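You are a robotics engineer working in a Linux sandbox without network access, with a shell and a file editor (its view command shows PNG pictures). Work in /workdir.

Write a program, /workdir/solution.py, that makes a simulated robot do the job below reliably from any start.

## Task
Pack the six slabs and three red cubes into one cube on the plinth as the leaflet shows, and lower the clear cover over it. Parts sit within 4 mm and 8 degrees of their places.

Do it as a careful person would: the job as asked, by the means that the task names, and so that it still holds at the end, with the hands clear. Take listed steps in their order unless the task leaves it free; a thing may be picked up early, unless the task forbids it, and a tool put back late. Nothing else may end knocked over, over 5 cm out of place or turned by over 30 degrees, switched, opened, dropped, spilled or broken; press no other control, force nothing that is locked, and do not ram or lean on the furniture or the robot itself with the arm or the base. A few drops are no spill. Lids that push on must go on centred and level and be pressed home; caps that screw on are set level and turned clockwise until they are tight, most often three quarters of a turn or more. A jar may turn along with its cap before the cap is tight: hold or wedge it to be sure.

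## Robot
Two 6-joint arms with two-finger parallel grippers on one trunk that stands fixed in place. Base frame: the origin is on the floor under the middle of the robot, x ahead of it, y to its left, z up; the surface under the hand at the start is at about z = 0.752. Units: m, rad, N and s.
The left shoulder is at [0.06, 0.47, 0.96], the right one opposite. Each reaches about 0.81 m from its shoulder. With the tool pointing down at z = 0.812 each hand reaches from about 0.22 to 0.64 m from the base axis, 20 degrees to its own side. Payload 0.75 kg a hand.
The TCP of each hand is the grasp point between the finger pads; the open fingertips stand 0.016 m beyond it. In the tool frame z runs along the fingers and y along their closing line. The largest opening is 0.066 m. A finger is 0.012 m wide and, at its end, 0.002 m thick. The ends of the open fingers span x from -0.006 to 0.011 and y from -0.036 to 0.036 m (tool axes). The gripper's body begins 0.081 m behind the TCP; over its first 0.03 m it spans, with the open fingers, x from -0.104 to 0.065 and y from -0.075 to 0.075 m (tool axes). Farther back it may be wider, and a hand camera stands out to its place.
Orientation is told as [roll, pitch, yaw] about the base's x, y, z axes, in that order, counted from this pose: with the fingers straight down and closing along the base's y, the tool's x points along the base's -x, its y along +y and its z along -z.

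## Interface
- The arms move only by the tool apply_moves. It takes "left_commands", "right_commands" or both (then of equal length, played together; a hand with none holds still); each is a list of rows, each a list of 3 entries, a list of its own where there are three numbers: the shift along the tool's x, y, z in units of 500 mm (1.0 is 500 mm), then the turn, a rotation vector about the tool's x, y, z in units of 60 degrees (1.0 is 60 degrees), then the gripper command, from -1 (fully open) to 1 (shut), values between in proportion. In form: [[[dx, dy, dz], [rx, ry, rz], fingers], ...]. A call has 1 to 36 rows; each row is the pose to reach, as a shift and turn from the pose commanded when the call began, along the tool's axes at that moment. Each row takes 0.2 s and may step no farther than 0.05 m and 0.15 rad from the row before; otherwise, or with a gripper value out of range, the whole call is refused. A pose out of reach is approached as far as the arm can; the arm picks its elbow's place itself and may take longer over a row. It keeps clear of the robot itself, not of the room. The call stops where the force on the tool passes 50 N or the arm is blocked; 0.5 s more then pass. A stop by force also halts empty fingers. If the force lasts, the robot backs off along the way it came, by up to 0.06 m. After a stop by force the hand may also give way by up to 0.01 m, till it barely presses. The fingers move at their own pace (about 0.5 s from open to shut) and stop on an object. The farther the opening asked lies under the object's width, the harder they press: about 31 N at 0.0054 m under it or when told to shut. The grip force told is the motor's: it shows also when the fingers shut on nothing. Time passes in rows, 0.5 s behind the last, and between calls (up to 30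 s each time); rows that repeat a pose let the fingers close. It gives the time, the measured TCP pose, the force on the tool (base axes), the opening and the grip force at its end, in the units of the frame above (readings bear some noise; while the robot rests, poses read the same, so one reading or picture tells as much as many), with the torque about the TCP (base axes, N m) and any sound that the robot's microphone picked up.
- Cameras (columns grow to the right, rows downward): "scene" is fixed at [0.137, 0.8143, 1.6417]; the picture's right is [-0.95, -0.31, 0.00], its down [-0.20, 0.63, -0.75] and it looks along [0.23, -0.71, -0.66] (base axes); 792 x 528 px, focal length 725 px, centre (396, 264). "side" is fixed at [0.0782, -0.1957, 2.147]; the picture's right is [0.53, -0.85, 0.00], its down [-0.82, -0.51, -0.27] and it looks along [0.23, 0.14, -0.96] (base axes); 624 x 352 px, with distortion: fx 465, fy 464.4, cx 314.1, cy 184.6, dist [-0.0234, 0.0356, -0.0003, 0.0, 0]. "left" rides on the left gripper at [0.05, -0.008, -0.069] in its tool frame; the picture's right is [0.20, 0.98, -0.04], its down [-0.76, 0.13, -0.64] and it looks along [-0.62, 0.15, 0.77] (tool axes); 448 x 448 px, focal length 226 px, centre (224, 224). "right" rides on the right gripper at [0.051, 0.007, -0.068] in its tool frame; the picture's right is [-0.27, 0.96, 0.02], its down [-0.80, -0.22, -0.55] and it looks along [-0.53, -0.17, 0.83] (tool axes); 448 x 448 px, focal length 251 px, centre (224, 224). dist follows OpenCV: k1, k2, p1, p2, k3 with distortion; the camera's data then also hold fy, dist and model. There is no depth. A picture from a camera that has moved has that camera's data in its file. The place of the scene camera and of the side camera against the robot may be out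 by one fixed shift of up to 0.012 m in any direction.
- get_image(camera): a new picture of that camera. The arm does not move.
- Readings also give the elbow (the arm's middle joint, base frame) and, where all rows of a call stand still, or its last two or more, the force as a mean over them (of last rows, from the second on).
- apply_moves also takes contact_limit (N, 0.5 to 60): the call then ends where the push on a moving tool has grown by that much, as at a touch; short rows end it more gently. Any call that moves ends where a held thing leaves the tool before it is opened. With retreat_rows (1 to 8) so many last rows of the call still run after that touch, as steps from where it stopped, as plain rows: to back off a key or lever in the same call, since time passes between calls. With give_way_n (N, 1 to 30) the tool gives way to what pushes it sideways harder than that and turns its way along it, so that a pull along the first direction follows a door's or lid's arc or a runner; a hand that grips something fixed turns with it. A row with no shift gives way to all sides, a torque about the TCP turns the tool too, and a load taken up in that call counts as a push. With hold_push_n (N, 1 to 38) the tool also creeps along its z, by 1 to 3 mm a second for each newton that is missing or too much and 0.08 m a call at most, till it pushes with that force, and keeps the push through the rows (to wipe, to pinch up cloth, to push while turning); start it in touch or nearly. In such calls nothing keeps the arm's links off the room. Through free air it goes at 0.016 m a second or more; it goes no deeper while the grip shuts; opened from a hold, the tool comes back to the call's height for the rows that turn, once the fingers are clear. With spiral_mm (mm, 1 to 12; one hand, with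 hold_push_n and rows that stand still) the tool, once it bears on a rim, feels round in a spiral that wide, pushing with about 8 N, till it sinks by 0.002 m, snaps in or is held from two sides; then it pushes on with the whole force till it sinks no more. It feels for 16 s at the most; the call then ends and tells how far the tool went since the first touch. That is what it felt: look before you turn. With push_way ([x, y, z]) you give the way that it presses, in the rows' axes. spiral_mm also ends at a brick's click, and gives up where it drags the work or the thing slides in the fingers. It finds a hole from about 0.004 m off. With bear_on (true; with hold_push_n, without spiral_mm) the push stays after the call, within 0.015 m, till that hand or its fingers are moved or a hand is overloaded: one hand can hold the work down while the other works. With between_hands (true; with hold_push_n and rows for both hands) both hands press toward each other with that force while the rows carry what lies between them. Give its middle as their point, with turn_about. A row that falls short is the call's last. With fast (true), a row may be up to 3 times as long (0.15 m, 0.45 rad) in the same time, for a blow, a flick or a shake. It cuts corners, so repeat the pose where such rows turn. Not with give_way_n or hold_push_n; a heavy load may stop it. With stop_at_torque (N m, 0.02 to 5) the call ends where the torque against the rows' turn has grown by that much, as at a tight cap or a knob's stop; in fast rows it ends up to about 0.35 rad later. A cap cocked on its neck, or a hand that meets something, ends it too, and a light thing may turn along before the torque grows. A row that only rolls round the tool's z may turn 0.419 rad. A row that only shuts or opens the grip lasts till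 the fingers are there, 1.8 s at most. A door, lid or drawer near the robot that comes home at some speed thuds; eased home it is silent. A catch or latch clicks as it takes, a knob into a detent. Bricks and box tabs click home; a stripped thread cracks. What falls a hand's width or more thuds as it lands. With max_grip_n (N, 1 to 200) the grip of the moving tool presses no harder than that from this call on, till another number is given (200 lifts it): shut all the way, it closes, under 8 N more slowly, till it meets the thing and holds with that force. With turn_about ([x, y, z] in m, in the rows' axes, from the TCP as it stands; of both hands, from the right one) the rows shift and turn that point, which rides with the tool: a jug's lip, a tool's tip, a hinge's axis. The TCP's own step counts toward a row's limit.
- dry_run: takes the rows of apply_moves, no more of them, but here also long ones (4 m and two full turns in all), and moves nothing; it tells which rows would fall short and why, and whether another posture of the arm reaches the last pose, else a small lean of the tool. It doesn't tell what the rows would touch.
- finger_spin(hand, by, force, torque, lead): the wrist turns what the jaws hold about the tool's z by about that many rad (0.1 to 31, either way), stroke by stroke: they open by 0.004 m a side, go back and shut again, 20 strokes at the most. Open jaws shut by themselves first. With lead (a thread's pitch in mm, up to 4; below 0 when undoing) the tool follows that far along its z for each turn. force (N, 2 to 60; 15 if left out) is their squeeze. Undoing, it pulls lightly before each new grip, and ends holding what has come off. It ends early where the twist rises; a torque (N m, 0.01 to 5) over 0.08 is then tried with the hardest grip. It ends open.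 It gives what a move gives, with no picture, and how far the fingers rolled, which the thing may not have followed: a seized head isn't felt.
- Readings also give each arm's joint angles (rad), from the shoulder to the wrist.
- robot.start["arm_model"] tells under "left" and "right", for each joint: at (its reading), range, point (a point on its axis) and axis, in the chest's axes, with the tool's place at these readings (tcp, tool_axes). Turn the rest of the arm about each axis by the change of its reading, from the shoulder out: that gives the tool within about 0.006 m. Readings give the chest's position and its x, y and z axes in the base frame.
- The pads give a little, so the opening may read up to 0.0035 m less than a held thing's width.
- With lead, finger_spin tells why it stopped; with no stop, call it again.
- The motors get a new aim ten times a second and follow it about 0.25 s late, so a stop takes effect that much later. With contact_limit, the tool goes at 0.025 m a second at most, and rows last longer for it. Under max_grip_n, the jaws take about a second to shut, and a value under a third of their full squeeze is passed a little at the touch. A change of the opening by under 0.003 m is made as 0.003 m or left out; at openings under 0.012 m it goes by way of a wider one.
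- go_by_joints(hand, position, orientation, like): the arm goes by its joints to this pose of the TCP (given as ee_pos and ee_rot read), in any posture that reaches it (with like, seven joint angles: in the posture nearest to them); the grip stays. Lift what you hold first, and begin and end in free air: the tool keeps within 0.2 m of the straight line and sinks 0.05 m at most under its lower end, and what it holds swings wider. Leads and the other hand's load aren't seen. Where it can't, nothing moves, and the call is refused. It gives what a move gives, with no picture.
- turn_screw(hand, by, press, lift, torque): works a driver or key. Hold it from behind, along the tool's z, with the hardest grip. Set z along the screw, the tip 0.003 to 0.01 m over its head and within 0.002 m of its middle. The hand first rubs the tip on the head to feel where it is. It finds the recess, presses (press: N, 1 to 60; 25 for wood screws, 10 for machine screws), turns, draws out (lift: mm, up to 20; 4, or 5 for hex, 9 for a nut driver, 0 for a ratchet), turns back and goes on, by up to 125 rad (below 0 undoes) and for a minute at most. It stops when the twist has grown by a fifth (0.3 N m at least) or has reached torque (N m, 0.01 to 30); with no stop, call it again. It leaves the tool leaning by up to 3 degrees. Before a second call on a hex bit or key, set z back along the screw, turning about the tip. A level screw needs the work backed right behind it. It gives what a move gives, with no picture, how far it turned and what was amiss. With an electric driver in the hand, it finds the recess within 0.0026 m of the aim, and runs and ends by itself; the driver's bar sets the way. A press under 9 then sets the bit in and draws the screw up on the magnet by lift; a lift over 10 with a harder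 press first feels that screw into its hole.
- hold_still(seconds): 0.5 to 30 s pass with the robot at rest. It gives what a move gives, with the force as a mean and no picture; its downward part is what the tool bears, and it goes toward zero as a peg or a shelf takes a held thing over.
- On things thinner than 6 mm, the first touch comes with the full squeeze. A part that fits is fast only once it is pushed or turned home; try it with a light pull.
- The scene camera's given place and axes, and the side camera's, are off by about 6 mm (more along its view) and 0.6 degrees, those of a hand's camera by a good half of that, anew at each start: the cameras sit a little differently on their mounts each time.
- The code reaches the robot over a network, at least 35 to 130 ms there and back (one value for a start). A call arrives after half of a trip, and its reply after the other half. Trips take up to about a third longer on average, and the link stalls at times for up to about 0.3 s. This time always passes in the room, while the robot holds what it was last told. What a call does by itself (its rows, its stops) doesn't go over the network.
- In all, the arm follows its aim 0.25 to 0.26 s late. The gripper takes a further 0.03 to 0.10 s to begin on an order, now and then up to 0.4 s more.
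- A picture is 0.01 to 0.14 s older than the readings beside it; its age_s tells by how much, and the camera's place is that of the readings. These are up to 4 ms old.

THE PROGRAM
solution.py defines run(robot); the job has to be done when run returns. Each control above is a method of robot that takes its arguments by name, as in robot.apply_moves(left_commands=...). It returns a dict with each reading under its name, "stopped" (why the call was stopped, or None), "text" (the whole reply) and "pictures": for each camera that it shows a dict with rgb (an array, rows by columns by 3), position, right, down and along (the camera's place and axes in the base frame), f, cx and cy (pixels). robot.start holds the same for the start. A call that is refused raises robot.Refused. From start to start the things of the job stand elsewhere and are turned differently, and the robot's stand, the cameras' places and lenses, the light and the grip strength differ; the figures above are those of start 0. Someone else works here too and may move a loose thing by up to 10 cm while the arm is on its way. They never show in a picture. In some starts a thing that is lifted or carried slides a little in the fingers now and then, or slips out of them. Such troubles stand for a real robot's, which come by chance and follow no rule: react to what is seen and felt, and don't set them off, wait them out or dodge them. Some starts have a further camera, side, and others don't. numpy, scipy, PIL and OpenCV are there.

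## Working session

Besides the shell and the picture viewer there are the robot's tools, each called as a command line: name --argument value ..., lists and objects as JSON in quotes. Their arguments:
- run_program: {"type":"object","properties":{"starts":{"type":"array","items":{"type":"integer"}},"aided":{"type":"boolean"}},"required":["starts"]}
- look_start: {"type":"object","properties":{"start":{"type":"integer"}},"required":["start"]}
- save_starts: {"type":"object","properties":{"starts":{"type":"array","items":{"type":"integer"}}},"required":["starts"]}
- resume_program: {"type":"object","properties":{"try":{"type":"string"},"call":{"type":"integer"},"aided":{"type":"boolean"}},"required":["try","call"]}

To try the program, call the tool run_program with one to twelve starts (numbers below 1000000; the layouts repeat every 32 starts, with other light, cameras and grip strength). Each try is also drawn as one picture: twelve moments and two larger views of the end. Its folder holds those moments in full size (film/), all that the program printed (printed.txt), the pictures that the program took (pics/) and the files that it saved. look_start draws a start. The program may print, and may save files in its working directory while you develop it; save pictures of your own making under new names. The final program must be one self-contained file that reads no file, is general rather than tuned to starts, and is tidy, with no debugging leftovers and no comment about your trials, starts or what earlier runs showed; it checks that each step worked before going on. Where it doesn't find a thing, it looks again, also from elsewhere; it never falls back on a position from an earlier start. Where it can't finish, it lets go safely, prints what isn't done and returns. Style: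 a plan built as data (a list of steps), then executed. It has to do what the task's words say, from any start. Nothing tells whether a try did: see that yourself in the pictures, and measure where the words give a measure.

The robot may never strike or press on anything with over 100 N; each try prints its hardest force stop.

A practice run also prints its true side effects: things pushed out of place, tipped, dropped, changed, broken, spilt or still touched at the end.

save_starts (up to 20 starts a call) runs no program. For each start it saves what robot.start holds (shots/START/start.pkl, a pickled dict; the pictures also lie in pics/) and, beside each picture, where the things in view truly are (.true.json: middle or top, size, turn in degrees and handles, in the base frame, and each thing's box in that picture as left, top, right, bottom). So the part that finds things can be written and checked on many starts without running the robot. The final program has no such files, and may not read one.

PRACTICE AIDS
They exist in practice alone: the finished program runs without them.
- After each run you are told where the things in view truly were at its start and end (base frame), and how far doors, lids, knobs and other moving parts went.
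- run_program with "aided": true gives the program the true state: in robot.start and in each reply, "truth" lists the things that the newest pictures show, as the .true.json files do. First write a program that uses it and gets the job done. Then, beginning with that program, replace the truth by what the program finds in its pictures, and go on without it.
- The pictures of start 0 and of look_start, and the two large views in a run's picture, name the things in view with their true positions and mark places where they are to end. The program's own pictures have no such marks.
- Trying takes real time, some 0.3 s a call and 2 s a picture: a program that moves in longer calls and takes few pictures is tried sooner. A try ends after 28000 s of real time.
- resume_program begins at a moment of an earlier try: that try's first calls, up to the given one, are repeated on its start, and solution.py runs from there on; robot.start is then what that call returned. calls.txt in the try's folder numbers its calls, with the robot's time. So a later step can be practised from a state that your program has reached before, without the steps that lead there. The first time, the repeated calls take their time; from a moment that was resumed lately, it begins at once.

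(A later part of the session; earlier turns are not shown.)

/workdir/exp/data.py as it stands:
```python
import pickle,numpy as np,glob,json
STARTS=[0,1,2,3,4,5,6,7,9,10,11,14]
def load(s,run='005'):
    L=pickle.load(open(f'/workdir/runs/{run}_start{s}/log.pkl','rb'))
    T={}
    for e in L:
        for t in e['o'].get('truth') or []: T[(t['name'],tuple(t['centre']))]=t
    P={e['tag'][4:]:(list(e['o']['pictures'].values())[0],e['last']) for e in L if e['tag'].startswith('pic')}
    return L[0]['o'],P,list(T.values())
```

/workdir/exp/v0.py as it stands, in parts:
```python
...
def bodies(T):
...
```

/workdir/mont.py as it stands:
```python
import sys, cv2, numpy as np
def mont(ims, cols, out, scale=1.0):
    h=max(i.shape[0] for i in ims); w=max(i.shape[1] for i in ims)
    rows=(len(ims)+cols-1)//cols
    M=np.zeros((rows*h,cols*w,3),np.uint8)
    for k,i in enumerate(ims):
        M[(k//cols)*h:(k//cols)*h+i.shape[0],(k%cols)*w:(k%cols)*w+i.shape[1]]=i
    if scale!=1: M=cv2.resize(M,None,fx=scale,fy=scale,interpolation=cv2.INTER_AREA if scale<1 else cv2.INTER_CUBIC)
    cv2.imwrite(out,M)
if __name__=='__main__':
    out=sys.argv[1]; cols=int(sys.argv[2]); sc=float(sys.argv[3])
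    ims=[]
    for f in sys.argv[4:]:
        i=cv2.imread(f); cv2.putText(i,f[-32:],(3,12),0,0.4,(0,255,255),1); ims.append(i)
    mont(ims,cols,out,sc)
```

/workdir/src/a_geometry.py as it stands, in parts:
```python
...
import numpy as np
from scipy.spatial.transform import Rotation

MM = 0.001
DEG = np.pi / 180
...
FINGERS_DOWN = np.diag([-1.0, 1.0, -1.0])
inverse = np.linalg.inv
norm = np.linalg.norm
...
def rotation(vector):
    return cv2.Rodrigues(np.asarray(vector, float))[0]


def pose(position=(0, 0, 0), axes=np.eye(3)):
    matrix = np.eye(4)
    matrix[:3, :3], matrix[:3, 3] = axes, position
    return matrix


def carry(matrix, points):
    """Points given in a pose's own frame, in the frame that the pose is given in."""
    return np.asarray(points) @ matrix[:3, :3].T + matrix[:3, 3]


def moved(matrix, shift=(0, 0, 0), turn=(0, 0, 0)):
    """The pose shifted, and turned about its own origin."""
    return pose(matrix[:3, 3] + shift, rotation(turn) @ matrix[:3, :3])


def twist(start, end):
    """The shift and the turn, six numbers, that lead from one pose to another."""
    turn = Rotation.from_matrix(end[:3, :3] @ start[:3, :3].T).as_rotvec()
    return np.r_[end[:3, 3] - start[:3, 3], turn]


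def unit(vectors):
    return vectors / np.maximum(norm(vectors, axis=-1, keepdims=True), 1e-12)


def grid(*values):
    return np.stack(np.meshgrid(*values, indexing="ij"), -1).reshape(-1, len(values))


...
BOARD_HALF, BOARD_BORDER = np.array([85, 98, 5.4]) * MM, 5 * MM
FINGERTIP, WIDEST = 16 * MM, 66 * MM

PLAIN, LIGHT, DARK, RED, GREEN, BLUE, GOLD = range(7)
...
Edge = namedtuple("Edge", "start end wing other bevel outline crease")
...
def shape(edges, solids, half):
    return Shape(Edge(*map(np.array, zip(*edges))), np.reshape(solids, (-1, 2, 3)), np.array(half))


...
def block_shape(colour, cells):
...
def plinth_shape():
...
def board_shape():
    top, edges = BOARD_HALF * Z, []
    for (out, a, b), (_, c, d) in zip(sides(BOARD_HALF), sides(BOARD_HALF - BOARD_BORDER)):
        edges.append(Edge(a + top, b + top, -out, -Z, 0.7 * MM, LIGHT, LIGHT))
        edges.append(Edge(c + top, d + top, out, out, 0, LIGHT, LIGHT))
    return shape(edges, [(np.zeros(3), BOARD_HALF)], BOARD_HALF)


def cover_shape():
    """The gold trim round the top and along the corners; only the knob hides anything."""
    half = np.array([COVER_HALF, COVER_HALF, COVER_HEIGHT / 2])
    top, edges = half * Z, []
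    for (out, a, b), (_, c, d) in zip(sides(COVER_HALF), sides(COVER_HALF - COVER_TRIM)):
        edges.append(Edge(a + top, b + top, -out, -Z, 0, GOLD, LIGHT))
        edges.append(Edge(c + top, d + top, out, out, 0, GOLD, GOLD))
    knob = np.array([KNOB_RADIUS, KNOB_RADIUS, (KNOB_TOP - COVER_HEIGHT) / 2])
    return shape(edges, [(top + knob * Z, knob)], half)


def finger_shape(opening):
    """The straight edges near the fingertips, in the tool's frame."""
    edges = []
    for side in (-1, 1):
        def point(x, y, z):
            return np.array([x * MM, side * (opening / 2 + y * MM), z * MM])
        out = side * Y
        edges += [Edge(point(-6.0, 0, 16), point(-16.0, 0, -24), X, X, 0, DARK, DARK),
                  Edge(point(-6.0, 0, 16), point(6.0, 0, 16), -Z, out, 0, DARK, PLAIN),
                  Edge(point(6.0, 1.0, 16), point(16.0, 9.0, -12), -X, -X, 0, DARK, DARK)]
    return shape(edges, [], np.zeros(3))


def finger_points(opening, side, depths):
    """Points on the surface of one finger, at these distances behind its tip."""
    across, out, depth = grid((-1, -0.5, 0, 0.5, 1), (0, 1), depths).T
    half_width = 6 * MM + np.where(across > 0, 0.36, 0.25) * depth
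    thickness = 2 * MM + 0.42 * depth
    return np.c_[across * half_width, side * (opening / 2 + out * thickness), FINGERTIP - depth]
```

View /workdir/tmp/a.png

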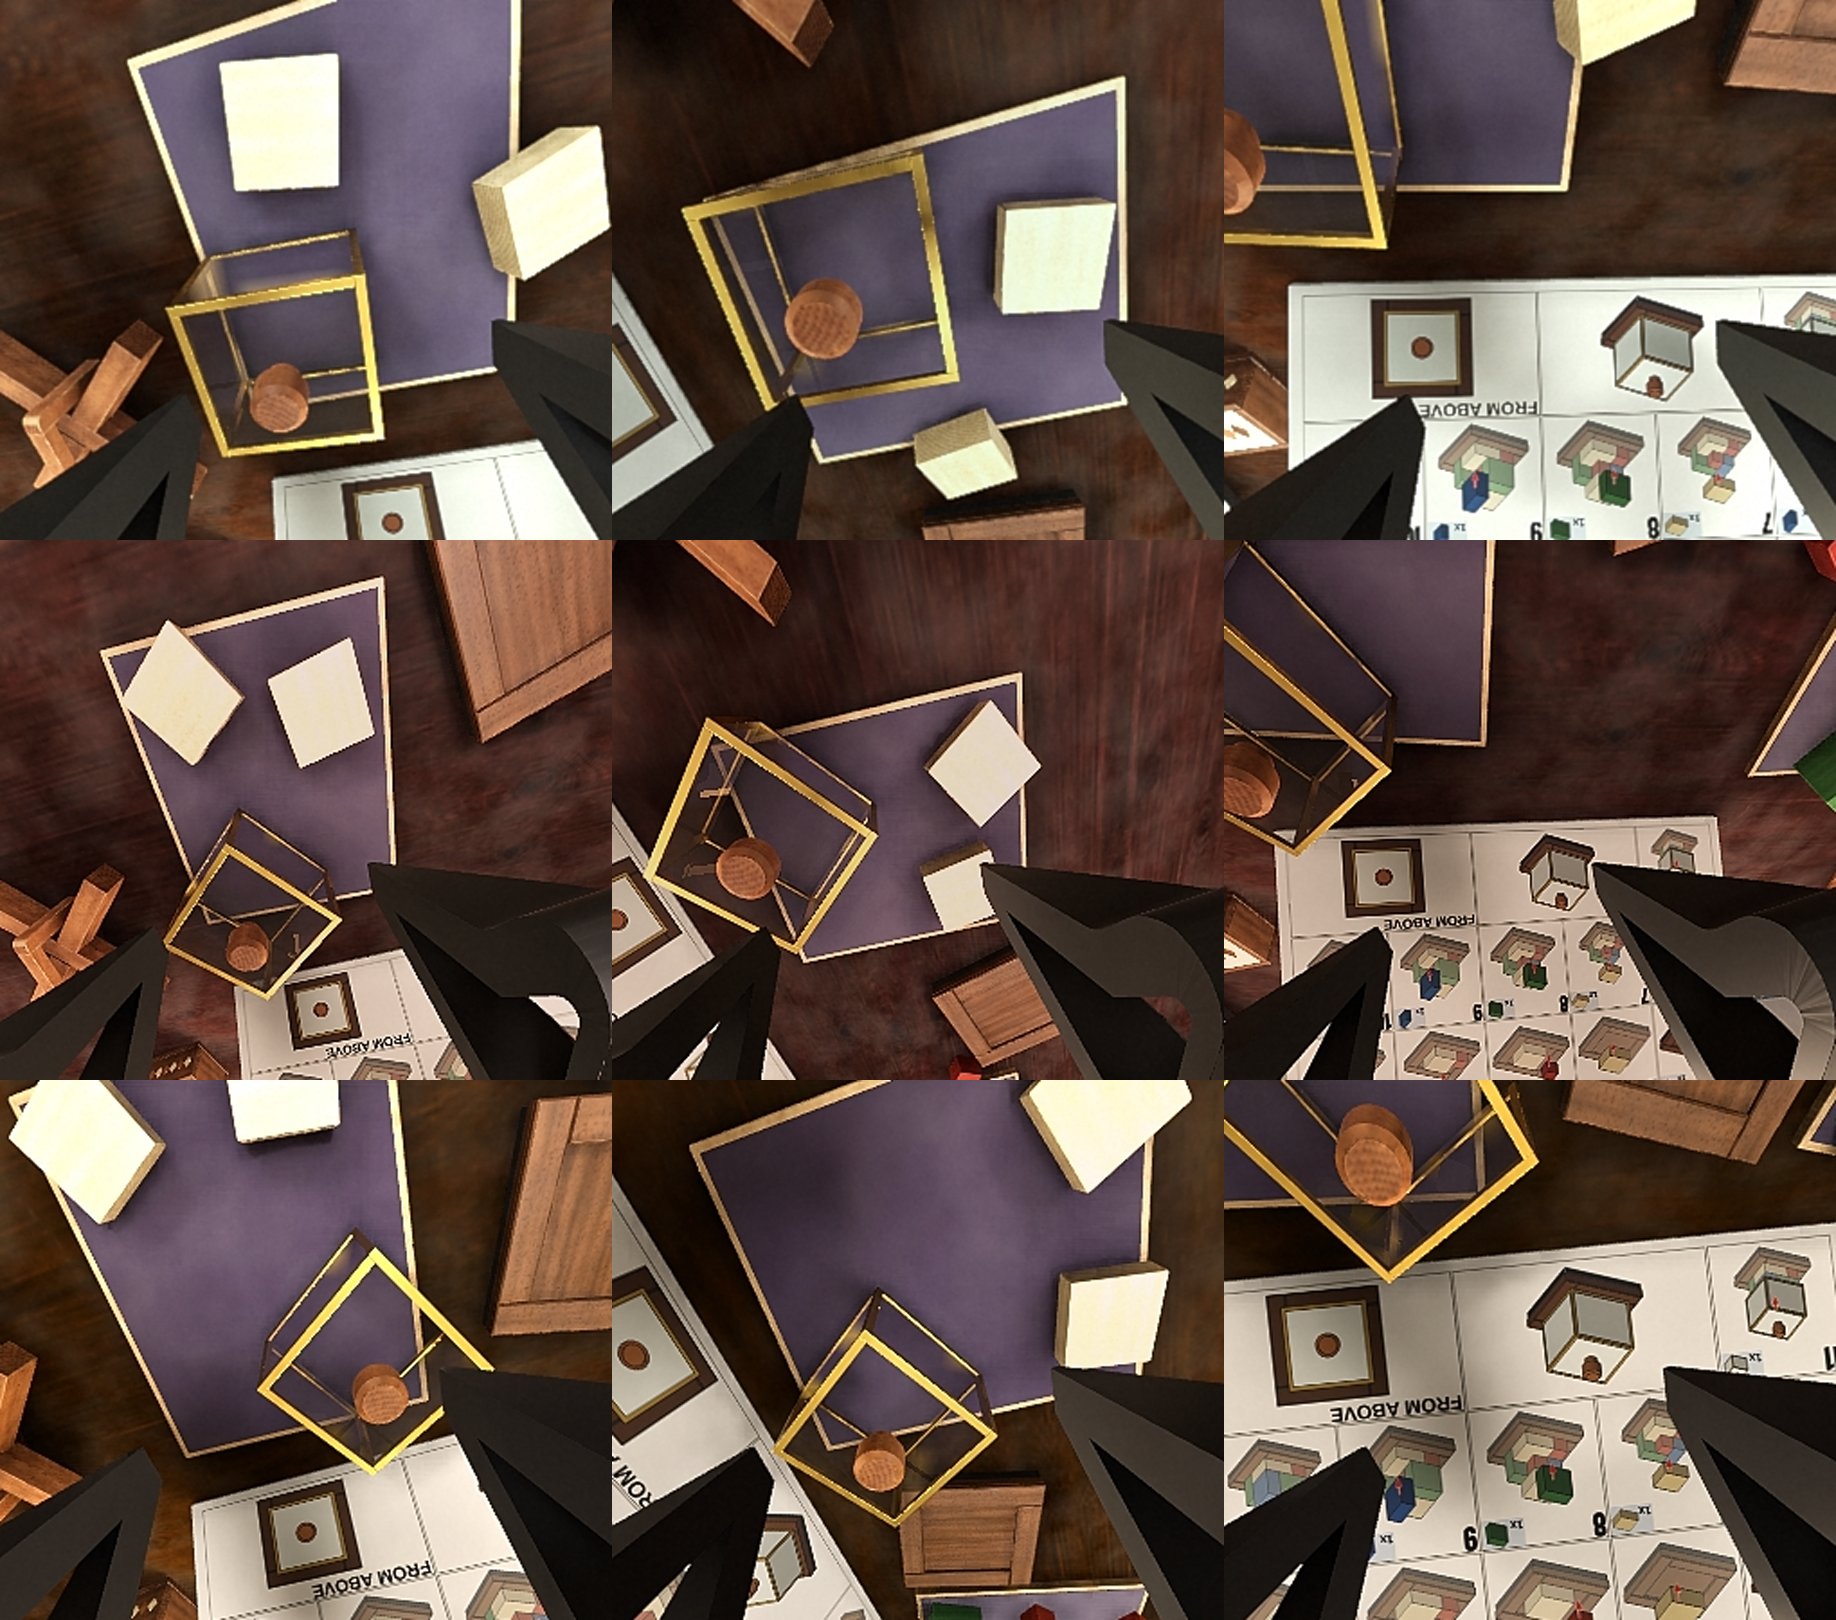

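```bash
cd /workdir && python3 - <<'E'
s=open('src/a_geometry.py').read()
i=s.index('def finger_shape')
s=s[:i]+'''def finger_shape(opening):
    """The straight edges near the fingertips, in the tool's frame."""
    edges = []
    for side in (-1, 1):
        a, b, c, d, e, f = np.array([
            (-0.9, 0, 16), (-14.8, 3.75, -24), (0, 0, 15.1), (8, 0, 15.1),
            (8.8, 1, 16), (14.4, 13.5, -12)]) * (1, side, 1) * MM + (side * opening / 2 - 0.5 * MM) * Y
        edges += [Edge(a, b, X, X, 0, DARK, DARK), Edge(c, d, -Z, -Z, 0, DARK, DARK),
                  Edge(e, f, -X, -X, 0, DARK, DARK)]
    return shape(edges, [], np.zeros(3))


def finger_points(opening, side, depths):
    """Points on the surface of one finger, at these distances behind its tip."""
    across, out, depth = grid((-1, -0.5, 0, 0.5, 1), (0, 1), depths).T
    half_width = 6 * MM + np.where(across > 0, 0.22, 0.35) * depth
    thickness = 1.5 * MM + 0.45 * depth
    return np.c_[PAD_MIDDLE + across * half_width, side * (opening / 2 + out * thickness),
                 FINGERTIP - depth]


'''
s=s.replace("FINGERTIP, WIDEST = 16 * MM, 66 * MM","FINGERTIP, PAD_MIDDLE, WIDEST = 15.5 * MM, 3.5 * MM, 66 * MM")
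s=s.replace("from scipy.spatial.transform","from scipy.linalg import block_diag\nfrom scipy.spatial.transform")
s=s.replace("The gold trim round the top and along the corners; only","The gold trim round the top; only")
open('src/a_geometry.py','w').write(s)
E
cat > src/b_belief.py <<'E'
# ------------------------------------------------------------------------------------ belief

def spread(across, up, tilt, turn):
    """The covariance of a pose, from deviations in mm and degrees."""
    return np.diag([across * MM, across * MM, up * MM, tilt * DEG, tilt * DEG, turn * DEG]) ** 2


def screw_map(frame):
    """Takes a shift and turn in a frame's axes to a twist about the base's origin."""
    axes = frame[:3, :3]
    return np.block([[axes, np.cross(frame[:3, 3], axes.T).T], [0 * axes, axes]])


class Belief:
    """A Kalman filter over the errors of all uncertain values and frames."""

    def __init__(self):
        self.items, self.cov = [], np.zeros((0, 0))

    def add(self, item, cov):
        start = len(self.cov)
        self.items.append(item)
        self.cov = block_diag(self.cov, cov)
        return slice(start, len(self.cov))

    def state(self):
        return [item.value for item in self.items], self.cov.copy()

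    def restore(self, state):
        self.cov = state[1].copy()
        for item, value in zip(self.items, state[0]):
            item.value = value

    def correct(self, change):
        for item in self.items:
            item.correct(change[item.span])

    def solve(self, rows, misses, weights):
        """The change that these measurements ask for, and the covariance after them."""
        weighted = rows.T * weights
        cov = np.linalg.solve(np.eye(len(self.cov)) + self.cov @ (weighted @ rows), self.cov)
        return cov @ (weighted @ misses), (cov + cov.T) / 2


class Value:
    def __init__(self, belief, value, cov):
        self.belief, self.value = belief, value
        self.span = belief.add(self, cov)

    def correct(self, change):
        self.value = self.value + change

    def rows(self):
        return np.eye(len(self.belief.cov))[self.span]

    def cov(self):
        return self.belief.cov[self.span, self.span]

    def loosen(self, cov):
        self.belief.cov[self.span, self.span] += cov

    def reset(self, value, cov, memory=0.0):
        """Begins anew at this value; "memory" is the share of the old error that stays."""
        self.value = value
        self.belief.cov[self.span] *= memory
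        self.belief.cov[:, self.span] *= memory
        self.loosen(cov)

    def pin(self, indices, misses, deviations):
        """Takes in that some entries are known to be off by these amounts."""
        change, self.belief.cov = self.belief.solve(
            self.rows()[indices], np.array(misses), np.array(deviations) ** -2.0)
        self.belief.correct(change)


class Frame(Value):
    """An uncertain pose within a parent frame."""

    def __init__(self, belief, parent, value, cov):
        super().__init__(belief, value, cov)
        self.parent = parent

    def correct(self, change):
        self.value = moved(self.value, change[:3], change[3:])

    def ground(self):
        return self.parent.place() if self.parent else np.eye(4)

    def place(self):
        return self.ground() @ self.value

    def lever(self):
        return screw_map(self.ground() @ pose(self.value[:3, 3]))

    def motion(self):
        """How the frame moves with each entry of the filter's state."""
        return self.lever() @ self.rows() + (self.parent.motion() if self.parent else 0)

    def attach(self, parent):
        """From now on the frame moves with this parent."""
        relative = self.motion() - parent.motion()
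        self.value, self.parent = inverse(parent.place()) @ self.place(), parent
        step = np.eye(len(self.belief.cov))
        step[self.span] = np.linalg.solve(self.lever(), relative)
        self.belief.cov = step @ self.belief.cov @ step.T


class Body(Frame):
    """A thing of the job. Its frame lies in its middle."""

    def __init__(self, kind, parent, form, size):
        super().__init__(parent.belief, parent, np.eye(4), np.zeros((6, 6)))
        self.kind, self.shape, self.size = kind, form, size
        self.known, self.doubts = False, 0

    def half(self):
        return self.shape.half * self.size.value

    def corners(self):
        return grid((-1, 1), (-1, 1), (-1, 1)) * self.half()


class Linkage(Value):
    """An arm's six joints; the uncertain value is what their readings are off by."""

    JOINTS = [0, 1, 3, 4, 5, 6]

    def __init__(self, belief, start, side):
        super().__init__(belief, np.zeros(6), np.diag([0.6, 0.7, 1.0, 1.5, 2.0, 2.5]) ** 2 * DEG ** 2)
        model = start["arm_model"][side]
        chest = pose(start["chest position"], np.transpose(start["chest axes"]))
        self.zero, self.limits, points, axes = (
            np.array(model[name])[self.JOINTS] for name in ("at", "range", "point", "axis"))
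        self.points, self.axes = carry(chest, points), unit(axes @ chest[:3, :3].T)
        self.tcp = chest @ pose(model["tcp"], Rotation.from_matrix(model["tool_axes"]).as_matrix().T)
        self.angles = self.zero

    def forward(self, angles):
        """The tool's pose, and each joint's twist about the base's origin."""
        link, points, axes = np.eye(4), [], []
        for point, axis, turn in zip(self.points, self.axes, angles - self.zero):
            points.append(carry(link, point))
            axes.append(link[:3, :3] @ axis)
            turned = rotation(axis * turn)
            link = link @ pose(point - turned @ point, turned)
        return link @ self.tcp, np.c_[np.cross(points, axes), axes].T

    def backward(self, goal, angles):
        """The angles near the given ones that bring the tool to the goal, or None."""
        for _ in range(25):
            tool, screws = self.forward(angles)
            miss = twist(tool, goal)
            if norm(miss) < 1e-6:
                return angles
            step = np.linalg.solve(screws, screw_map(pose(tool[:3, 3])) @ miss)
            angles = angles + step * min(1, 0.5 / np.abs(step).max())
        return None

    def place(self):
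        return self.forward(self.angles + self.value)[0]

    def motion(self):
        return self.forward(self.angles + self.value)[1] @ self.rows()


class Hand:
    """What is known of one hand: where its tool and its camera are and how wide it is open."""

    SLACK = spread(1.2, 1.2, 0.5, 0.4)
    JITTER = spread(0.35, 0.35, 0.12, 0.12)

    def __init__(self, belief, start, side):
        self.side = side
        self.linkage = Linkage(belief, start, side)
        self.tool = Frame(belief, self.linkage, np.eye(4), self.SLACK)
        self.bracket = inverse(self.told(start)) @ camera_pose(start["pictures"][side])
        self.camera = Frame(belief, self.tool, self.bracket, spread(2.5, 2.5, 0.25, 0.25))
        self.opening = start[side + "_grip_width"]
        self.fingers = Body("fingers", self.tool, None, Value(belief, np.ones(3), np.zeros((3, 3))))

    def told(self, reading):
        """The tool's pose as a reading tells it."""
        axes = Rotation.from_euler("xyz", reading[self.side + "_ee_rot"]).as_matrix()
        return pose(reading[self.side + "_ee_pos"], axes @ FINGERS_DOWN)

    def follow(self, told):
        """Takes in a new told pose. The farther the arm went, the more its slack has changed."""
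        angles = self.linkage.backward(told, self.linkage.angles)
        travel = norm((angles - self.linkage.angles) * (5, 5, 4, 2, 2, 1.2))
        memory = np.exp(-travel)
        slack = memory * twist(np.eye(4), self.tool.value)
        self.tool.reset(moved(np.eye(4), slack[:3], slack[3:]),
                        (1 - memory ** 2) * self.SLACK + min(1, 0.1 + 30 * travel) * self.JITTER, memory)
        self.linkage.angles = angles


def camera_pose(picture):
    axes = np.transpose([picture["right"], picture["down"], picture["along"]])
    return pose(picture["position"], Rotation.from_matrix(axes).as_matrix())


E
cat > src/c_vision.py <<'E'
# ------------------------------------------------------------------------------------ vision

# For each named contrast, the mix of the logarithms of red, green and blue that shows it.
CONTRASTS = np.float32([(0, 0, 0), (0.2, 0.2, 0.2), (-0.2, -0.2, -0.2), (1, -0.9, 0),
                        (-0.6, 1.1, -0.4), (-0.6, 0.1, 0.6), (0, 0.8, -0.5)])
HALF_SURE = 0.025
DIRECTIONS = 12

# Limits of hue (degrees), saturation and brightness for the upper face of each kind of thing.
COLOURS = {"red": ((-20, 0.3, 0.42), (20, 1, 1)), "green": ((70, 0.17, 0.3), (150, 1, 1)),
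           "blue": ((190, 0.17, 0.4), (232, 1, 1)), "cream": ((10, 0, 0.55), (100, 0.5, 1)),
           "plinth": ((5, 0.3, 0.27), (45, 0.8, 1)), "cover": ((5, 0.3, 0.45), (45, 0.85, 1)),
           "board": ((225, 0.08, 0.12), (340, 0.6, 0.8))}

Samples = namedtuple("Samples", "points normals contrast owner crowd")
Match = namedtuple("Match", "share found")


def edge_sight(form, size, eyes):
    """For eyes in a shape's frame and each edge: if it shows, its contrast, normal and offset.

    The normal stands on the plane through the eye and the edge, toward the edge's first face.
    """
    edges = form.edges
    along = unit(edges.end - edges.start)
    rays = (edges.start + edges.end) / 2 * size - eyes[..., None, :]
    rays = rays - along * (rays * along).sum(-1, keepdims=True)
    normals = unit(np.cross(along, rays))
    first, second = (normals * edges.wing).sum(-1), (normals * edges.other).sum(-1)
    outline = first * second > 0
    facing = (rays * (edges.wing + edges.other)).sum(-1) > 0
    shows = outline | facing & (np.minimum(abs(first), abs(second)) > 0.12)
    outer = np.where((abs(first) < abs(second))[..., None], edges.wing, edges.other)
    offsets = edges.bevel[:, None] * np.where(outline[..., None], outer, (edges.wing + edges.other) / 2)
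    return shows, np.where(outline, edges.outline, edges.crease), normals * np.sign(first)[..., None], offsets


class View:
    """One picture of a hand camera."""

    def __init__(self, picture, hand):
        self.hand, self.camera = hand, hand.camera
        self.focal, self.centre = picture["f"], np.array([picture["cx"], picture["cy"]]) - 0.5
        self.colours = cv2.GaussianBlur(np.float32(picture["rgb"]), (0, 0), 0.7)
        self.logs = np.log(self.colours + 20)
        self.hsv = cv2.cvtColor(cv2.GaussianBlur(self.colours / 255, (0, 0), 1), cv2.COLOR_RGB2HSV)
        self.hsv[..., 0] = (self.hsv[..., 0] + 20) % 360 - 20
        self.slopes = np.stack([cv2.Sobel(self.logs, -1, *order) / 8 for order in ((1, 0), (0, 1))])
        self.maps = {}
        fingers = [carry(hand.tool.place(), finger_points(hand.opening, side, (0, 0.065)))
                   for side in (-1, 1)]
        self.free = 1 - self.paint(fingers, 5)

    def eye(self):
        return self.camera.place()[:3, 3]

    def project(self, points):
        local = carry(inverse(self.camera.place()), points)
        return local[..., :2] * self.focal / np.maximum(local[..., 2:], 0.005) + self.centre

    def land(self, pixels, height):
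        """Where the rays through pixels meet a level plane; rays that run too flat are left out."""
        rays = np.c_[pixels - self.centre, np.full(len(pixels), self.focal)]
        rays = unit(rays) @ self.camera.place()[:3, :3].T
        rays = rays[rays[:, 2] < -0.5]
        return self.eye() + rays * (height - self.eye()[2]) / rays[:, 2:]

    def paint(self, hulls, margin):
        """A mask of the convex hulls of these sets of points."""
        mask = np.zeros(self.logs.shape[:2], np.float32)
        for points in hulls:
            cv2.fillConvexPoly(mask, cv2.convexHull(np.int32(self.project(points).round())), 1)
        return cv2.dilate(mask, np.ones((2 * margin + 1,) * 2))

    def coloured(self, kind):
        low, high = COLOURS[kind]
        return np.float32(cv2.inRange(self.hsv, np.float32(low), np.float32(high) + 0.01) > 0) * self.free

    @staticmethod
    def read(image, pixels):
        """The image's values at an array of places; 0 outside."""
        places = np.float32(pixels).reshape(-1, 2)
        padded = np.resize(places, (len(places) // 1024 + 1, 1024, 2))
        values = cv2.remap(image, padded, None, cv2.INTER_LINEAR).reshape((-1,) + image.shape[2:])
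        return values[:len(places)].reshape(pixels.shape[:-1] + image.shape[2:])

    def edge_map(self, contrast, direction, blur):
        """How much each pixel's neighbourhood looks like an edge of this kind."""
        if contrast not in self.maps:
            slope = self.slopes @ CONTRASTS[contrast or LIGHT]
            steepness = np.hypot(*slope)
            self.maps[contrast] = slope * steepness / (steepness ** 2 + HALF_SURE ** 2)
        key = contrast, direction, blur
        if key not in self.maps:
            angle = np.float32(2 * np.pi * direction / DIRECTIONS)
            rise = self.maps[contrast][0] * np.cos(angle) + self.maps[contrast][1] * np.sin(angle)
            rise = np.square(np.square(np.maximum(rise, 0) if contrast else rise))
            self.maps[key] = cv2.GaussianBlur(rise if contrast == DARK else rise * self.free, (0, 0), blur)
        return self.maps[key]

    def likeness(self, points, normals, contrast, blur):
        """For each edge, how well the picture agrees with it at each of its points."""
        across = normals @ self.camera.place()[:3, :2]
        turns = np.arctan2(across[:, 1], across[:, 0]) / (2 * np.pi)
        keys = contrast * DIRECTIONS + np.int32(np.round(turns * DIRECTIONS)) % DIRECTIONS
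        pixels, scores = self.project(points), np.zeros(points.shape[:2])
        for key in np.unique(keys):
            scores[keys == key] = self.read(self.edge_map(*divmod(key, DIRECTIONS), blur), pixels[keys == key])
        return scores

    def measure(self, samples, reach):
        """For each sample: how many pixels off its edge lies, how sure that is, pixels per metre."""
        camera = self.camera.place()
        across = samples.normals @ camera[:3, :2]
        gain = self.focal / norm(across, axis=1) / carry(inverse(camera), samples.points)[:, 2]
        across = unit(across)[:, None]
        steps = np.arange(-reach - 1, reach + 1.1, 0.5)
        line = self.project(samples.points)[:, None] + across * steps[:, None]
        along = across[..., ::-1] * (1, -1)
        profile = np.mean([self.read(self.colours, line + along * k) for k in (-1.5, 0, 1.5)], 0)
        rise = np.log((profile[:, 3:-1] + 20) / (profile[:, 1:-3] + 20))
        rise = np.where(samples.contrast[:, None] == PLAIN, 0.35 * norm(rise, axis=2),
                        np.maximum((rise * CONTRASTS[samples.contrast, None]).sum(2), 0))
        steep = norm(profile[:, 2:] - profile[:, :-2], axis=2)
        before, peak, after = steep[:, :-2], steep[:, 1:-1], steep[:, 2:]
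        rise = rise * ((peak >= before) & (peak > after) & (peak > 2))
        places = steps[2:-2] + 0.25 * (after - before) / np.maximum(2 * peak - before - after, 1e-3)
        best = np.arange(len(rise)), (rise * np.exp(-(steps[2:-2] / reach) ** 2)).argmax(1)
        sure = rise[best] ** 4 / (rise[best] ** 4 + HALF_SURE ** 4)
        return np.clip(places[best], -reach, reach), sure, gain


class Scene:
    """The things of the job, as the hand cameras have seen them."""

    def __init__(self, belief):
        self.belief, self.random = belief, np.random.default_rng(0)
        self.table = Frame(belief, None, pose(TABLE_GUESS * Z), spread(0, 8, 0, 0))
        self.size = Value(belief, np.ones(3), np.full((3, 3), 0.04 ** 2))
        board_size = Value(belief, np.ones(3), np.diag([0.05, 0.05, 0]) ** 2)
        self.bodies = [Body(kind, self.table, FORMS[kind][0], board_size if kind == "board" else self.size)
                       for kind, count in KIT.items() for _ in range(count)]

    def known(self, *kinds):
        return [body for body in self.bodies if body.known and (body.kind in kinds or not kinds)]

    def sample(self, view, bodies):
        """Points on the edges of these bodies that nothing hides, and each body's share in sight."""
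        eye, parts = view.eye(), []
        for owner, body in enumerate(bodies):
            place, size, edges = body.place(), body.size.value, body.shape.edges
            shows, contrast, normals, offsets = edge_sight(body.shape, size, carry(inverse(place), eye))
            starts, ends = (carry(place, points * size + offsets) for points in edges[:2])
            lengths = norm(unit(starts - eye) - unit(ends - eye), axis=1) * view.focal
            counts = np.minimum(np.int32(lengths / 4), 30) * shows
            edge = np.repeat(np.arange(len(counts)), counts)
            part = (np.arange(len(edge)) - (np.cumsum(counts) - counts)[edge] + 1) / (counts[edge] + 1)
            parts.append((starts[edge] + (ends - starts)[edge] * part[:, None], normals[edge] @ place[:3, :3].T,
                          contrast[edge], np.full(len(edge), owner), 100 * owner + edge))
        points, normals, contrast, owner, edge = map(np.concatenate, zip(*parts))
        pixels = view.project(points)
        shown = (abs(pixels - view.centre) < view.centre - 6).all(1)
        shown &= (contrast == DARK) | (view.read(view.free, pixels) > 0.99) & ~self.hidden(eye, points, bodies)
        crowd = np.bincount(edge, shown)[edge]
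        total = np.maximum(np.bincount(owner, minlength=len(bodies)), 1)
        return (Samples(*(column[shown] for column in (points, normals, contrast, owner, crowd))),
                np.bincount(owner[shown], minlength=len(bodies)) / total)

    def hidden(self, eye, points, bodies):
        """Which of the points lie behind a solid."""
        hidden = np.zeros(len(points), bool)
        for body in set(bodies + self.known()):
            inward = inverse(body.place())
            origin, rays = carry(inward, eye), (points - eye) @ inward[:3, :3].T + 1e-12
            for middle, half in body.shape.solids * body.size.value:
                near, far = ((middle - origin + sign * np.sign(rays) * (half - 0.8 * MM)) / rays for sign in (-1, 1))
                hidden |= (near.max(1) < np.minimum(far.min(1), 0.99)) & (far.min(1) > 0)
        return hidden

    def align(self, view, bodies, cov):
        """Moves the belief, within a covariance, to where the bodies' edges suit the picture best."""
        change = np.zeros(len(cov))
        motion = bodies[0].motion() - view.camera.motion()
        search = motion @ cov @ motion.T + 1e-12 * np.eye(6)
        gain = cov @ motion.T @ inverse(search)
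        for _ in range(8):
            samples = self.sample(view, bodies)[0]
            if len(samples.points) < 8:
                break
            points, normals, contrast = (column[::len(samples.points) // 300 + 1] for column in samples[:3])
            trials = self.random.multivariate_normal(np.zeros(6), search, 600)
            shifts = trials[:, :3] + np.cross(trials[:, 3:], points[:, None])
            blur = np.mean((shifts * normals[:, None]).sum(2).std(1) / norm(points - view.eye(), axis=1)) * view.focal
            if blur < 0.8:
                break
            blur = 6 if blur > 6 else 3 if blur > 2.5 else 1.2
            scores = view.likeness(points[:, None] + shifts, normals, contrast, blur).sum(0)
            best = trials[np.argsort(-scores)[:20]]
            search = np.cov(best.T) + 0.1 * search
            self.belief.correct(gain @ best.mean(0))
            change += gain @ best.mean(0)
        return change

    def match(self, view, bodies, cov=None):
        """Fits the belief to the bodies' edges in a view and tells how well each was found."""
        before = self.belief.state()
        change = self.align(view, bodies, before[1] if cov is None else cov)
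        for reach in (5, 4, 3, 2.5, 2.5):
            samples, shares = self.sample(view, bodies)
            if len(samples.points) < 8:
                self.belief.restore(before)
                return [Match(0, 0)] * len(bodies)
            misses, sure, gain = view.measure(samples, reach)
            rows, camera = np.zeros((len(misses), len(change))), view.camera.motion()
            for owner, body in enumerate(bodies):
                own, place = samples.owner == owner, body.place()
                points, slopes = samples.points[own], samples.normals[own] * gain[own, None]
                growth = (slopes @ place[:3, :3]) * carry(inverse(place), points) / body.size.value
                rows[own] = (np.c_[slopes, np.cross(points, slopes)] @ (body.motion() - camera)
                             + growth @ body.size.rows())
            left = misses
            for _ in range(3):
                weights = sure / (1 + (2.5 * left / reach) ** 2) ** 2 / (0.4 + 0.1 * samples.crowd)
                target, after = self.belief.solve(rows, misses + rows @ change, weights)
                left = misses - rows @ (target - change)
            self.belief.correct(target - change)
            change = target
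        self.belief.cov = after
        hits, counts = (np.bincount(samples.owner, w, len(bodies)) for w in (sure * (abs(left) < 1.5), None))
        return [Match(share * (count >= 8), hit / max(count, 1)) for share, hit, count in zip(shares, hits, counts)]

    def fill(self, view, kind, form, size, places):
        """For each pose, the share of the upper face that shows the kind's colour."""
        probes = np.c_[grid(*[np.linspace(-0.7, 0.7, 4)] * 2), np.ones(16)] * form.half
        if kind == "cover":
            probes = probes / form.half * form.solids[0, 1] * (0.7, 0.7, 1) + form.solids[0, 0]
        points = (probes * size) @ places[:, :3, :3].transpose(0, 2, 1) + places[:, None, :3, 3]
        return view.read(view.coloured(kind), view.project(points)).mean(1)

    def guesses(self, view, body):
        """Likely shapes and poses of a body in a view, from its colour and its edges."""
        taken = view.paint([carry(other.place(), other.corners()) for other in self.known()
                            if other.kind == body.kind or other.kind not in ("board", "cover", "plinth")], 0)
        mask = cv2.erode(view.coloured(body.kind) * (1 - taken), np.ones((5, 5)))
        pixels, size, found = np.argwhere(mask[::2, ::2])[:, ::-1] * 2.0, body.size.value, []
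        for form in FORMS[body.kind]:
            foot = self.table.place()[2, 3] + (0 if body.kind in ("board", "plinth") else 9 * MM)
            step = 2.5 * MM + form.half.max() / 30
            spots = view.land(pixels, foot + (form.solids.sum(1)[:, 2].max() + form.half[2]) * size[2])[:, :2]
            spots = spots[((spots > WORK_AREA[0]) & (spots < WORK_AREA[1])).all(1)]
            spots = np.unique(np.round(spots / step), axis=0) * step
            if not len(spots):
                continue
            span = 90 if form.half[0] == form.half[1] else 180
            yaws = np.arange(0, span * DEG, 1.2 * step / form.half.max())
            places = np.tile([pose((foot + form.half[2] * size[2]) * Z, rotation(yaw * Z)) for yaw in yaws], (len(spots), 1, 1))
            places[:, :2, 3] = np.repeat(spots, len(yaws), 0)
            fills = self.fill(view, body.kind, form, size, places)
            keep = np.argsort(-fills)[:8000]
            places, fills = places[keep], fills[keep]
            back = places[:, :3, :3].transpose(0, 2, 1)
            shows, contrast, normals, _ = edge_sight(form, size, (back @ (view.eye() - places[:, :3, 3])[..., None])[..., 0])
            index, edge = np.nonzero(shows)
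            points = np.linspace(form.edges.start, form.edges.end, 9, axis=1)[:, 1::2] * size
            likeness = view.likeness(points[edge] @ back[index] + places[index, None, :3, 3], (normals @ back)[shows],
                                     contrast[shows], 6 if body.kind == "board" else 3)
            scores = np.bincount(index, likeness.sum(1)) * fills
            for _ in range(3):
                best = scores.argmax()
                found.append((scores[best], form, places[best]))
                near = norm(places[:, :3, 3] - places[best, :3, 3], axis=1) < 0.5 * form.half.max()
                scores[near] = 0
        return [guess[1:] for guess in sorted(found, key=lambda guess: -guess[0])[:4] if guess[0] > 0]

    def find(self, view, body):
        """Looks for a body whose place is not known."""
        before, results = self.belief.state(), []
        level = body.kind in ("board", "plinth")
        body.parent = self.table
        for form, place in self.guesses(view, body):
            body.shape = form
            body.reset(inverse(self.table.place()) @ place, spread(100, 0.6, 0.1, 60) if level else spread(100, 6, 6, 60))
            near = spread(3, 0.1, 0.1, 3) if level else spread(2, 3, 6, 6)
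            match, = self.match(view, [body], body.rows().T @ near @ body.rows())
            fill = self.fill(view, body.kind, form, body.size.value, body.place()[None])[0]
            trace("find", view, body, match, fill)
            if match.share > 0.6 and match.found > 0.65 and fill > (0.5 if level else 0.9):
                results.append((match.found * match.share, form, self.belief.state()))
            self.belief.restore(before)
        if results:
            _, body.shape, state = max(results, key=lambda result: result[0])
            self.belief.restore(state)
            body.known, body.doubts = True, 0
        return body.known

    def track(self, view):
        """Follows all known bodies in a view; returns those that were seen."""
        before = self.belief.state()
        steady = [body for body in self.known() if body.parent is not view.hand.tool]
        seen = steady
        while seen:
            matches = self.match(view, seen)
            trace("track", view, seen, matches)
            if all(match.found > 0.4 or not match.share for match in matches):
                seen = [body for body, match in zip(seen, matches) if match.share]
                break
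            self.belief.restore(before)
            seen = [body for body, match in zip(seen, matches) if match.found > 0.4]
        for body in self.known():
            if body in seen:
                body.doubts = 0
            elif self.sample(view, [body])[1][0] > 0.5:
                before = self.belief.state()
                body.loosen(spread(4, 0, 0, 4) if body.kind in ("board", "plinth") else spread(4, 3, 4, 8))
                match, = self.match(view, [body])
                trace("again", view, body, match)
                if match.found > 0.65:
                    seen.append(body)
                else:
                    self.belief.restore(before)
                    body.known = False
        for kind in KIT:
            for body in self.bodies:
                if body.kind == kind and not body.known:
                    if not self.find(view, body):
                        break
                    seen.append(body)
        return seen


E
python3 - <<'E'
s=open('/workdir/src/a_geometry.py').read()
s+='''SLAB_CELLS = ((2, 1, 2), (2, 2, 1))
FORMS = {"board": [board_shape()], "plinth": [plinth_shape()], "cover": [cover_shape()],
         "red": [block_shape("red", (1, 1, 1))],
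         **{colour: [block_shape(colour, cells) for cells in SLAB_CELLS] for colour in ("green", "blue", "cream")}}
KIT = {"blue": 2, "green": 2, "board": 2, "plinth": 1, "cover": 1, "cream": 2, "red": 3}
TABLE_GUESS = 0.752
WORK_AREA = np.array([(0.2, -0.5), (0.72, 0.55)])


'''
open('/workdir/src/a_geometry.py','w').write(s)
E
mkdir -p dev && cat > dev/lib.py <<'E'
import sys,glob,time,pickle,os
sys.path.insert(0,'/workdir'); sys.path.insert(0,'/workdir/exp')
TR=[]
def trace(*a): TR.append(a)
for _f in sorted(glob.glob('/workdir/src/*.py')): exec(compile(open(_f).read(),_f,'exec'))
from mont import mont
np.set_printoptions(suppress=True,linewidth=220,precision=3)
COL=dict(red=(0,0,255),green=(0,255,0),blue=(255,128,0),cream=(255,0,255),board=(255,255,0),plinth=(0,255,255),cover=(255,255,255),fingers=(0,128,255))
def draw(scene,view,text='',z=2,bodies=None):
    im=cv2.resize(np.uint8(255*(view.colours[...,::-1]/255)**.75),None,fx=z,fy=z,interpolation=cv2.INTER_CUBIC)
    B=scene.known() if bodies is None else bodies
    if B:
        S,_=scene.sample(view,B)
        if len(S.points):
            m,su,_=view.measure(S,2.5)
            for u,o,ok in zip(view.project(S.points),S.owner,(su>.5)&(abs(m)<1.5)):
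                cv2.circle(im,tuple(np.int32(((u+.5)*z-.5).round()).tolist()),1,(0,255,0) if ok else (255,0,255),-1)
    cv2.putText(im,text,(3,16),0,.55,(0,255,255),1)
    return im
E
cat > dev/t_survey.py <<'E'
from lib import *
from data import load,STARTS
def compare(sc,T):
    out=[]
    for t in T:
        k=[k for k in KIT if (k+' slab' in t['name'] or t['name']==k+' cube' or (k in('plinth','cover','board') and t['name'].endswith(k) and 'puzzle board' not in t['name']))]
        if not k or t['centre'][0]>.7 or abs(t['centre'][1])>.45: continue
        c=sc.known(k[0])
        b=min(c,key=lambda b:norm(b.place()[:2,3]-t['centre'][:2])) if c else None
        if b is None or norm(b.place()[:2,3]-t['centre'][:2])>.02: out.append(k[0]+' MISSING'); continue
        P=b.place(); d=(P[:3,3]-t['centre'])*1e3+(13*Z if k[0]=='cover' else 0)
        yaw=(np.degrees(np.arctan2(P[1,0],P[0,0]))-t['yaw']+45)%90-45; tilt=np.degrees(np.arccos(min(1,P[2,2])))-min(t['tilt']%90,90-t['tilt']%90)
        out.append('%s %.0f %.0f %.0f y%.0f t%.0f'%(k[0][:3],*d,yaw,tilt))
    return ' | '.join(sorted(out))
if __name__=='__main__':
  verbose=len(sys.argv)>2
  mo=pickle.load(open('/workdir/tmp/mounts.pkl','rb'))
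  for s in (eval(sys.argv[1]) if len(sys.argv)>1 else STARTS):
    st,P,T=load(s); be=Belief(); H={h:Hand(be,st,h) for h in('left','right')}; sc=Scene(be); ims=[]; t0=time.time(); cnt=[]
    for h in H:
        for tag in [f'{h} fingers {k}' for k in range(3)]+[f'{h} survey {k}' for k in range(8)]:
            pic,rd=P[tag]; hd=H[h]; hd.opening=rd[h+'_grip_width']; hd.follow(camera_pose(pic)@inverse(hd.bracket)); v=View(pic,hd); TR.clear(); t1=time.time()
            if 'fingers' in tag:
                hd.fingers.shape=finger_shape(hd.opening); m=sc.match(v,[hd.fingers])
                if verbose: print(tag,m,twist(hd.bracket,hd.camera.value)*1e3,mo[s,h]*1e3)
                continue
            seen=sc.track(v); ims.append(draw(sc,v,tag,1)); cnt.append('%d%s'%(len(sc.known()),'!'*sum(a[0]=='again' for a in TR)))
            if verbose:
                print(tag,round(time.time()-t1,1),len(seen),len(sc.known()))
                for a in TR:
                    if a[0]=='track': print('   track',' '.join('%s %.2f/%.2f'%(b.kind,*m) for b,m in zip(a[2],a[3]) if m.share))
                    elif a[3].found>.5 or a[0]=='again': print('   ',a[0],a[2].kind,np.array(a[3]),np.array(a[4:]))
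    k=np.mean([t['size'][0]/.11 for t in T if 'plinth' in t['name']]+[t['size'][2]/.1012 for t in T if 'cover' in t['name']])
    print(s,'t %.0f'%(time.time()-t0),' '.join(cnt),'k %.3f true %.3f'%(sc.size.value[0],k)); print('   ',compare(sc,T))
    mont(ims,4,f'/workdir/tmp/s{s}.png')
E
export OPENBLAS_NUM_THREADS=1; python3 dev/t_survey.py "[0]" v
```

```text
left fingers 0 [Match(share=np.float64(1.0), found=np.float64(0.9053860780520316))] [ 2.367 -0.342 -2.423  1.568 -0.234 -3.167] [ 1.701  0.645 -0.457  1.784 -3.441  0.593]
left fingers 1 [Match(share=np.float64(1.0), found=np.float64(0.9606706631648076))] [ 2.342 -0.31  -2.384  1.961 -0.472 -3.505] [ 1.701  0.645 -0.457  1.784 -3.441  0.593]
left fingers 2 [Match(share=np.float64(1.0), found=np.float64(0.972289518515269))] [ 2.351 -0.251 -2.436  2.463 -0.35  -3.306] [ 1.701  0.645 -0.457  1.784 -3.441  0.593]
left survey 0 1.9 6 6
    find blue [1.    0.982] [1.]
    find blue [1.    0.985] [1.]
    find blue [1.    0.608] [0.527]
    find blue [1.    0.987] [1.]
    find blue [1.    0.995] [1.]
    find green [1.    0.983] [1.]
    find green [1.    0.892] [0.812]
    find green [1.    0.626] [0.875]
    find green [1.    0.583] [0.881]
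    find green [1.    0.879] [0.812]
    find green [1.    0.673] [0.877]
    find green [1.    0.613] [0.875]
    find green [1.    0.881] [0.812]
    find board [0.794 0.91 ] [0.676]
    find board [0.774 0.515] [0.625]
    find cream [1.    0.661] [1.]
    find cream [0.939 0.525] [1.]
    find cream [0.75  0.529] [1.]
    find red [1.    0.855] [1.]
    find red [1.    0.856] [1.]
    find red [1.    0.856] [1.]
    find red [0.857 0.592] [0.273]
    find red [0.69 0.9 ] [0.197]
left survey 1 1.2 6 8
   track blue 1.00/0.97 blue 1.00/0.98 board 0.74/0.87 red 1.00/0.69
    find green [0.81 0.9 ] [1.]
    find green [0.85  0.798] [1.]
    find green [0.85  0.798] [1.]
    find cream [1.    0.534] [0.938]
    find cream [1.    0.675] [0.75]
    find cream [1.    0.575] [0.842]
    find red [0.967 0.999] [1.]
    find red [0.967 0.999] [1.]
    find red [0.967 0.999] [1.]
    find red [1.    0.703] [0.266]
    find red [1.    0.702] [0.269]
left survey 2 0.7 7 9
   track blue 1.00/0.96 blue 1.00/0.99 green 0.60/0.99 board 0.72/0.95 red 1.00/1.00 red 1.00/1.00
    find plinth [1.    0.933] [1.]
    find plinth [1.    0.639] [0.781]
    find cover [0.908 0.536] [1.]
    find cream [1.    0.652] [0.662]
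    find cream [0.923 0.657] [0.711]
    find cream [0.833 0.623] [0.687]
    find red [1.    0.815] [0.428]
    find red [1.    0.821] [0.428]
left survey 3 0.6 7 9
   track blue 1.00/1.00 blue 0.80/1.00 green 0.56/0.99 green 0.55/0.82 board 0.52/0.81 cream 0.35/0.22 red 1.00/0.96 red 1.00/0.34
   track blue 1.00/1.00 blue 0.80/1.00 green 0.55/0.99 green 0.55/0.82 board 0.51/0.82 red 1.00/0.96
    again red [1.    0.215] []
    find cream [1.    0.683] [0.999]
    find cream [1.   0.68] [0.86]
    find cream [1.    0.698] [0.859]
left survey 4 0.5 6 10
   track blue 0.96/0.99 blue 0.60/1.00 board 0.52/0.94 plinth 1.00/0.92 red 1.00/0.93
    find cover [1.    0.529] [1.]
    find red [1.    0.901] [1.]
    find red [0.667 0.98 ] [0.809]
    find red [1.    0.901] [1.]
    find red [0.667 0.977] [0.81]
    find red [0.762 0.653] [0.688]
    find red [0.667 0.974] [0.809]
left survey 5 0.8 7 9
   track blue 0.60/1.00 green 1.00/0.94 green 0.84/0.96 board 0.54/1.00 plinth 0.69/0.94 cream 0.78/0.33 red 0.50/1.00 red 0.35/1.00
   track blue 0.60/1.00 green 1.00/0.95 green 0.84/0.96 board 0.53/1.00 plinth 0.69/0.94 red 0.50/1.00 red 0.35/1.00
    again cream [0.548 0.347] []
    find board [0.168 0.716] [0.125]
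    find cover [0.69  0.534] [0.999]
    find cream [0.848 0.636] [0.678]
    find cream [1.   0.58] [0.734]
    find cream [1.    0.732] [0.592]
left survey 6 0.6 3 9
   track board 0.26/0.98 plinth 0.70/0.95 red 0.52/1.00
    find cream [0.701 0.66 ] [0.503]
    find cream [0.6   0.526] [0.707]
    find cream [0.836 0.555] [0.531]
    find cream [0.56  0.509] [0.562]
left survey 7 0.6 5 10
   track green 0.40/0.98 board 0.22/1.00 plinth 0.89/0.94 red 0.53/1.00
    find cover [0.847 0.508] [0.936]
    find cream [1.    0.962] [1.]
    find cream [1.    0.708] [1.]
    find cream [1.    0.651] [1.]
right fingers 0 [Match(share=np.float64(1.0), found=np.float64(0.999876422352261))] [ 2.768 -0.048 -0.301  1.806 -0.323 -1.455] [ 1.64   0.422 -1.307  0.485 -1.489  0.39 ]
right fingers 1 [Match(share=np.float64(1.0), found=np.float64(0.9882348019085573))] [ 2.746 -0.086 -0.238  1.712 -0.691 -1.657] [ 1.64   0.422 -1.307  0.485 -1.489  0.39 ]
right fingers 2 [Match(share=np.float64(1.0), found=np.float64(0.9744096254480297))] [ 2.754 -0.105 -0.26   1.72  -0.591 -1.838] [ 1.64   0.422 -1.307  0.485 -1.489  0.39 ]
right survey 0 0.5 3 12
   track cream 0.54/0.99
    find board [0.86  0.848] [0.689]
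    find cover [0.812 0.979] [1.]
    find cover [0.967 0.574] [0.148]
    find cover [0.994 0.501] [0.166]
right survey 1 0.1 4 12
   track board 0.60/0.92 plinth 0.12/1.00 cover 0.95/1.00 cream 1.00/0.96
right survey 2 0.2 12 12
   track blue 1.00/0.99 blue 0.85/0.94 green 1.00/0.88 green 0.67/1.00 board 0.60/0.88 board 0.74/0.89 plinth 1.00/0.94 cover 0.91/1.00 cream 1.00/0.96 cream 0.52/0.60 red 0.87/1.00 red 1.00/0.84
right survey 3 0.1 3 12
   track board 0.90/0.94 cover 1.00/0.99 cream 1.00/0.98
right survey 4 0.1 8 12
   track blue 0.32/1.00 green 1.00/0.97 green 1.00/0.97 board 0.44/0.86 board 0.78/0.91 plinth 1.00/0.95 cover 0.41/0.94 cream 0.85/0.99
right survey 5 0.1 5 12
   track green 0.18/0.99 board 0.10/1.00 board 0.63/0.97 plinth 0.79/0.92 cream 0.72/0.91
right survey 6 0.1 9 12
   track blue 0.57/1.00 blue 0.90/0.97 board 0.31/1.00 board 0.10/0.95 plinth 0.72/0.98 cream 1.00/0.99 cream 0.58/0.42 red 1.00/0.95 red 1.00/0.99
right survey 7 0.1 7 12
   track blue 0.50/1.00 green 1.00/0.90 green 1.00/0.93 board 0.37/0.88 board 0.19/0.99 plinth 0.91/0.91 cream 1.00/0.99
0 t 9 6 8 9 9! 10 9! 9 10 12 12 12 12 12 12 12 12 k 1.028 true 1.023
    blu -4 -2 -1 y0 t1 | blu -5 -2 -1 y1 t1 | boa -3 -2 -3 y0 t0 | boa -5 -2 -3 y-0 t0 | cov -3 -3 -3 y1 t0 | cre -4 -2 -1 y-1 t-1 | cream MISSING | gre -4 -2 -1 y-0 t0 | gre -4 -2 -1 y0 t0 | pli -4 -3 -1 y0 t0 | red -5 -2 -1 y-0 t1 | red -5 -3 -1 y-0 t1 | red MISSING
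```

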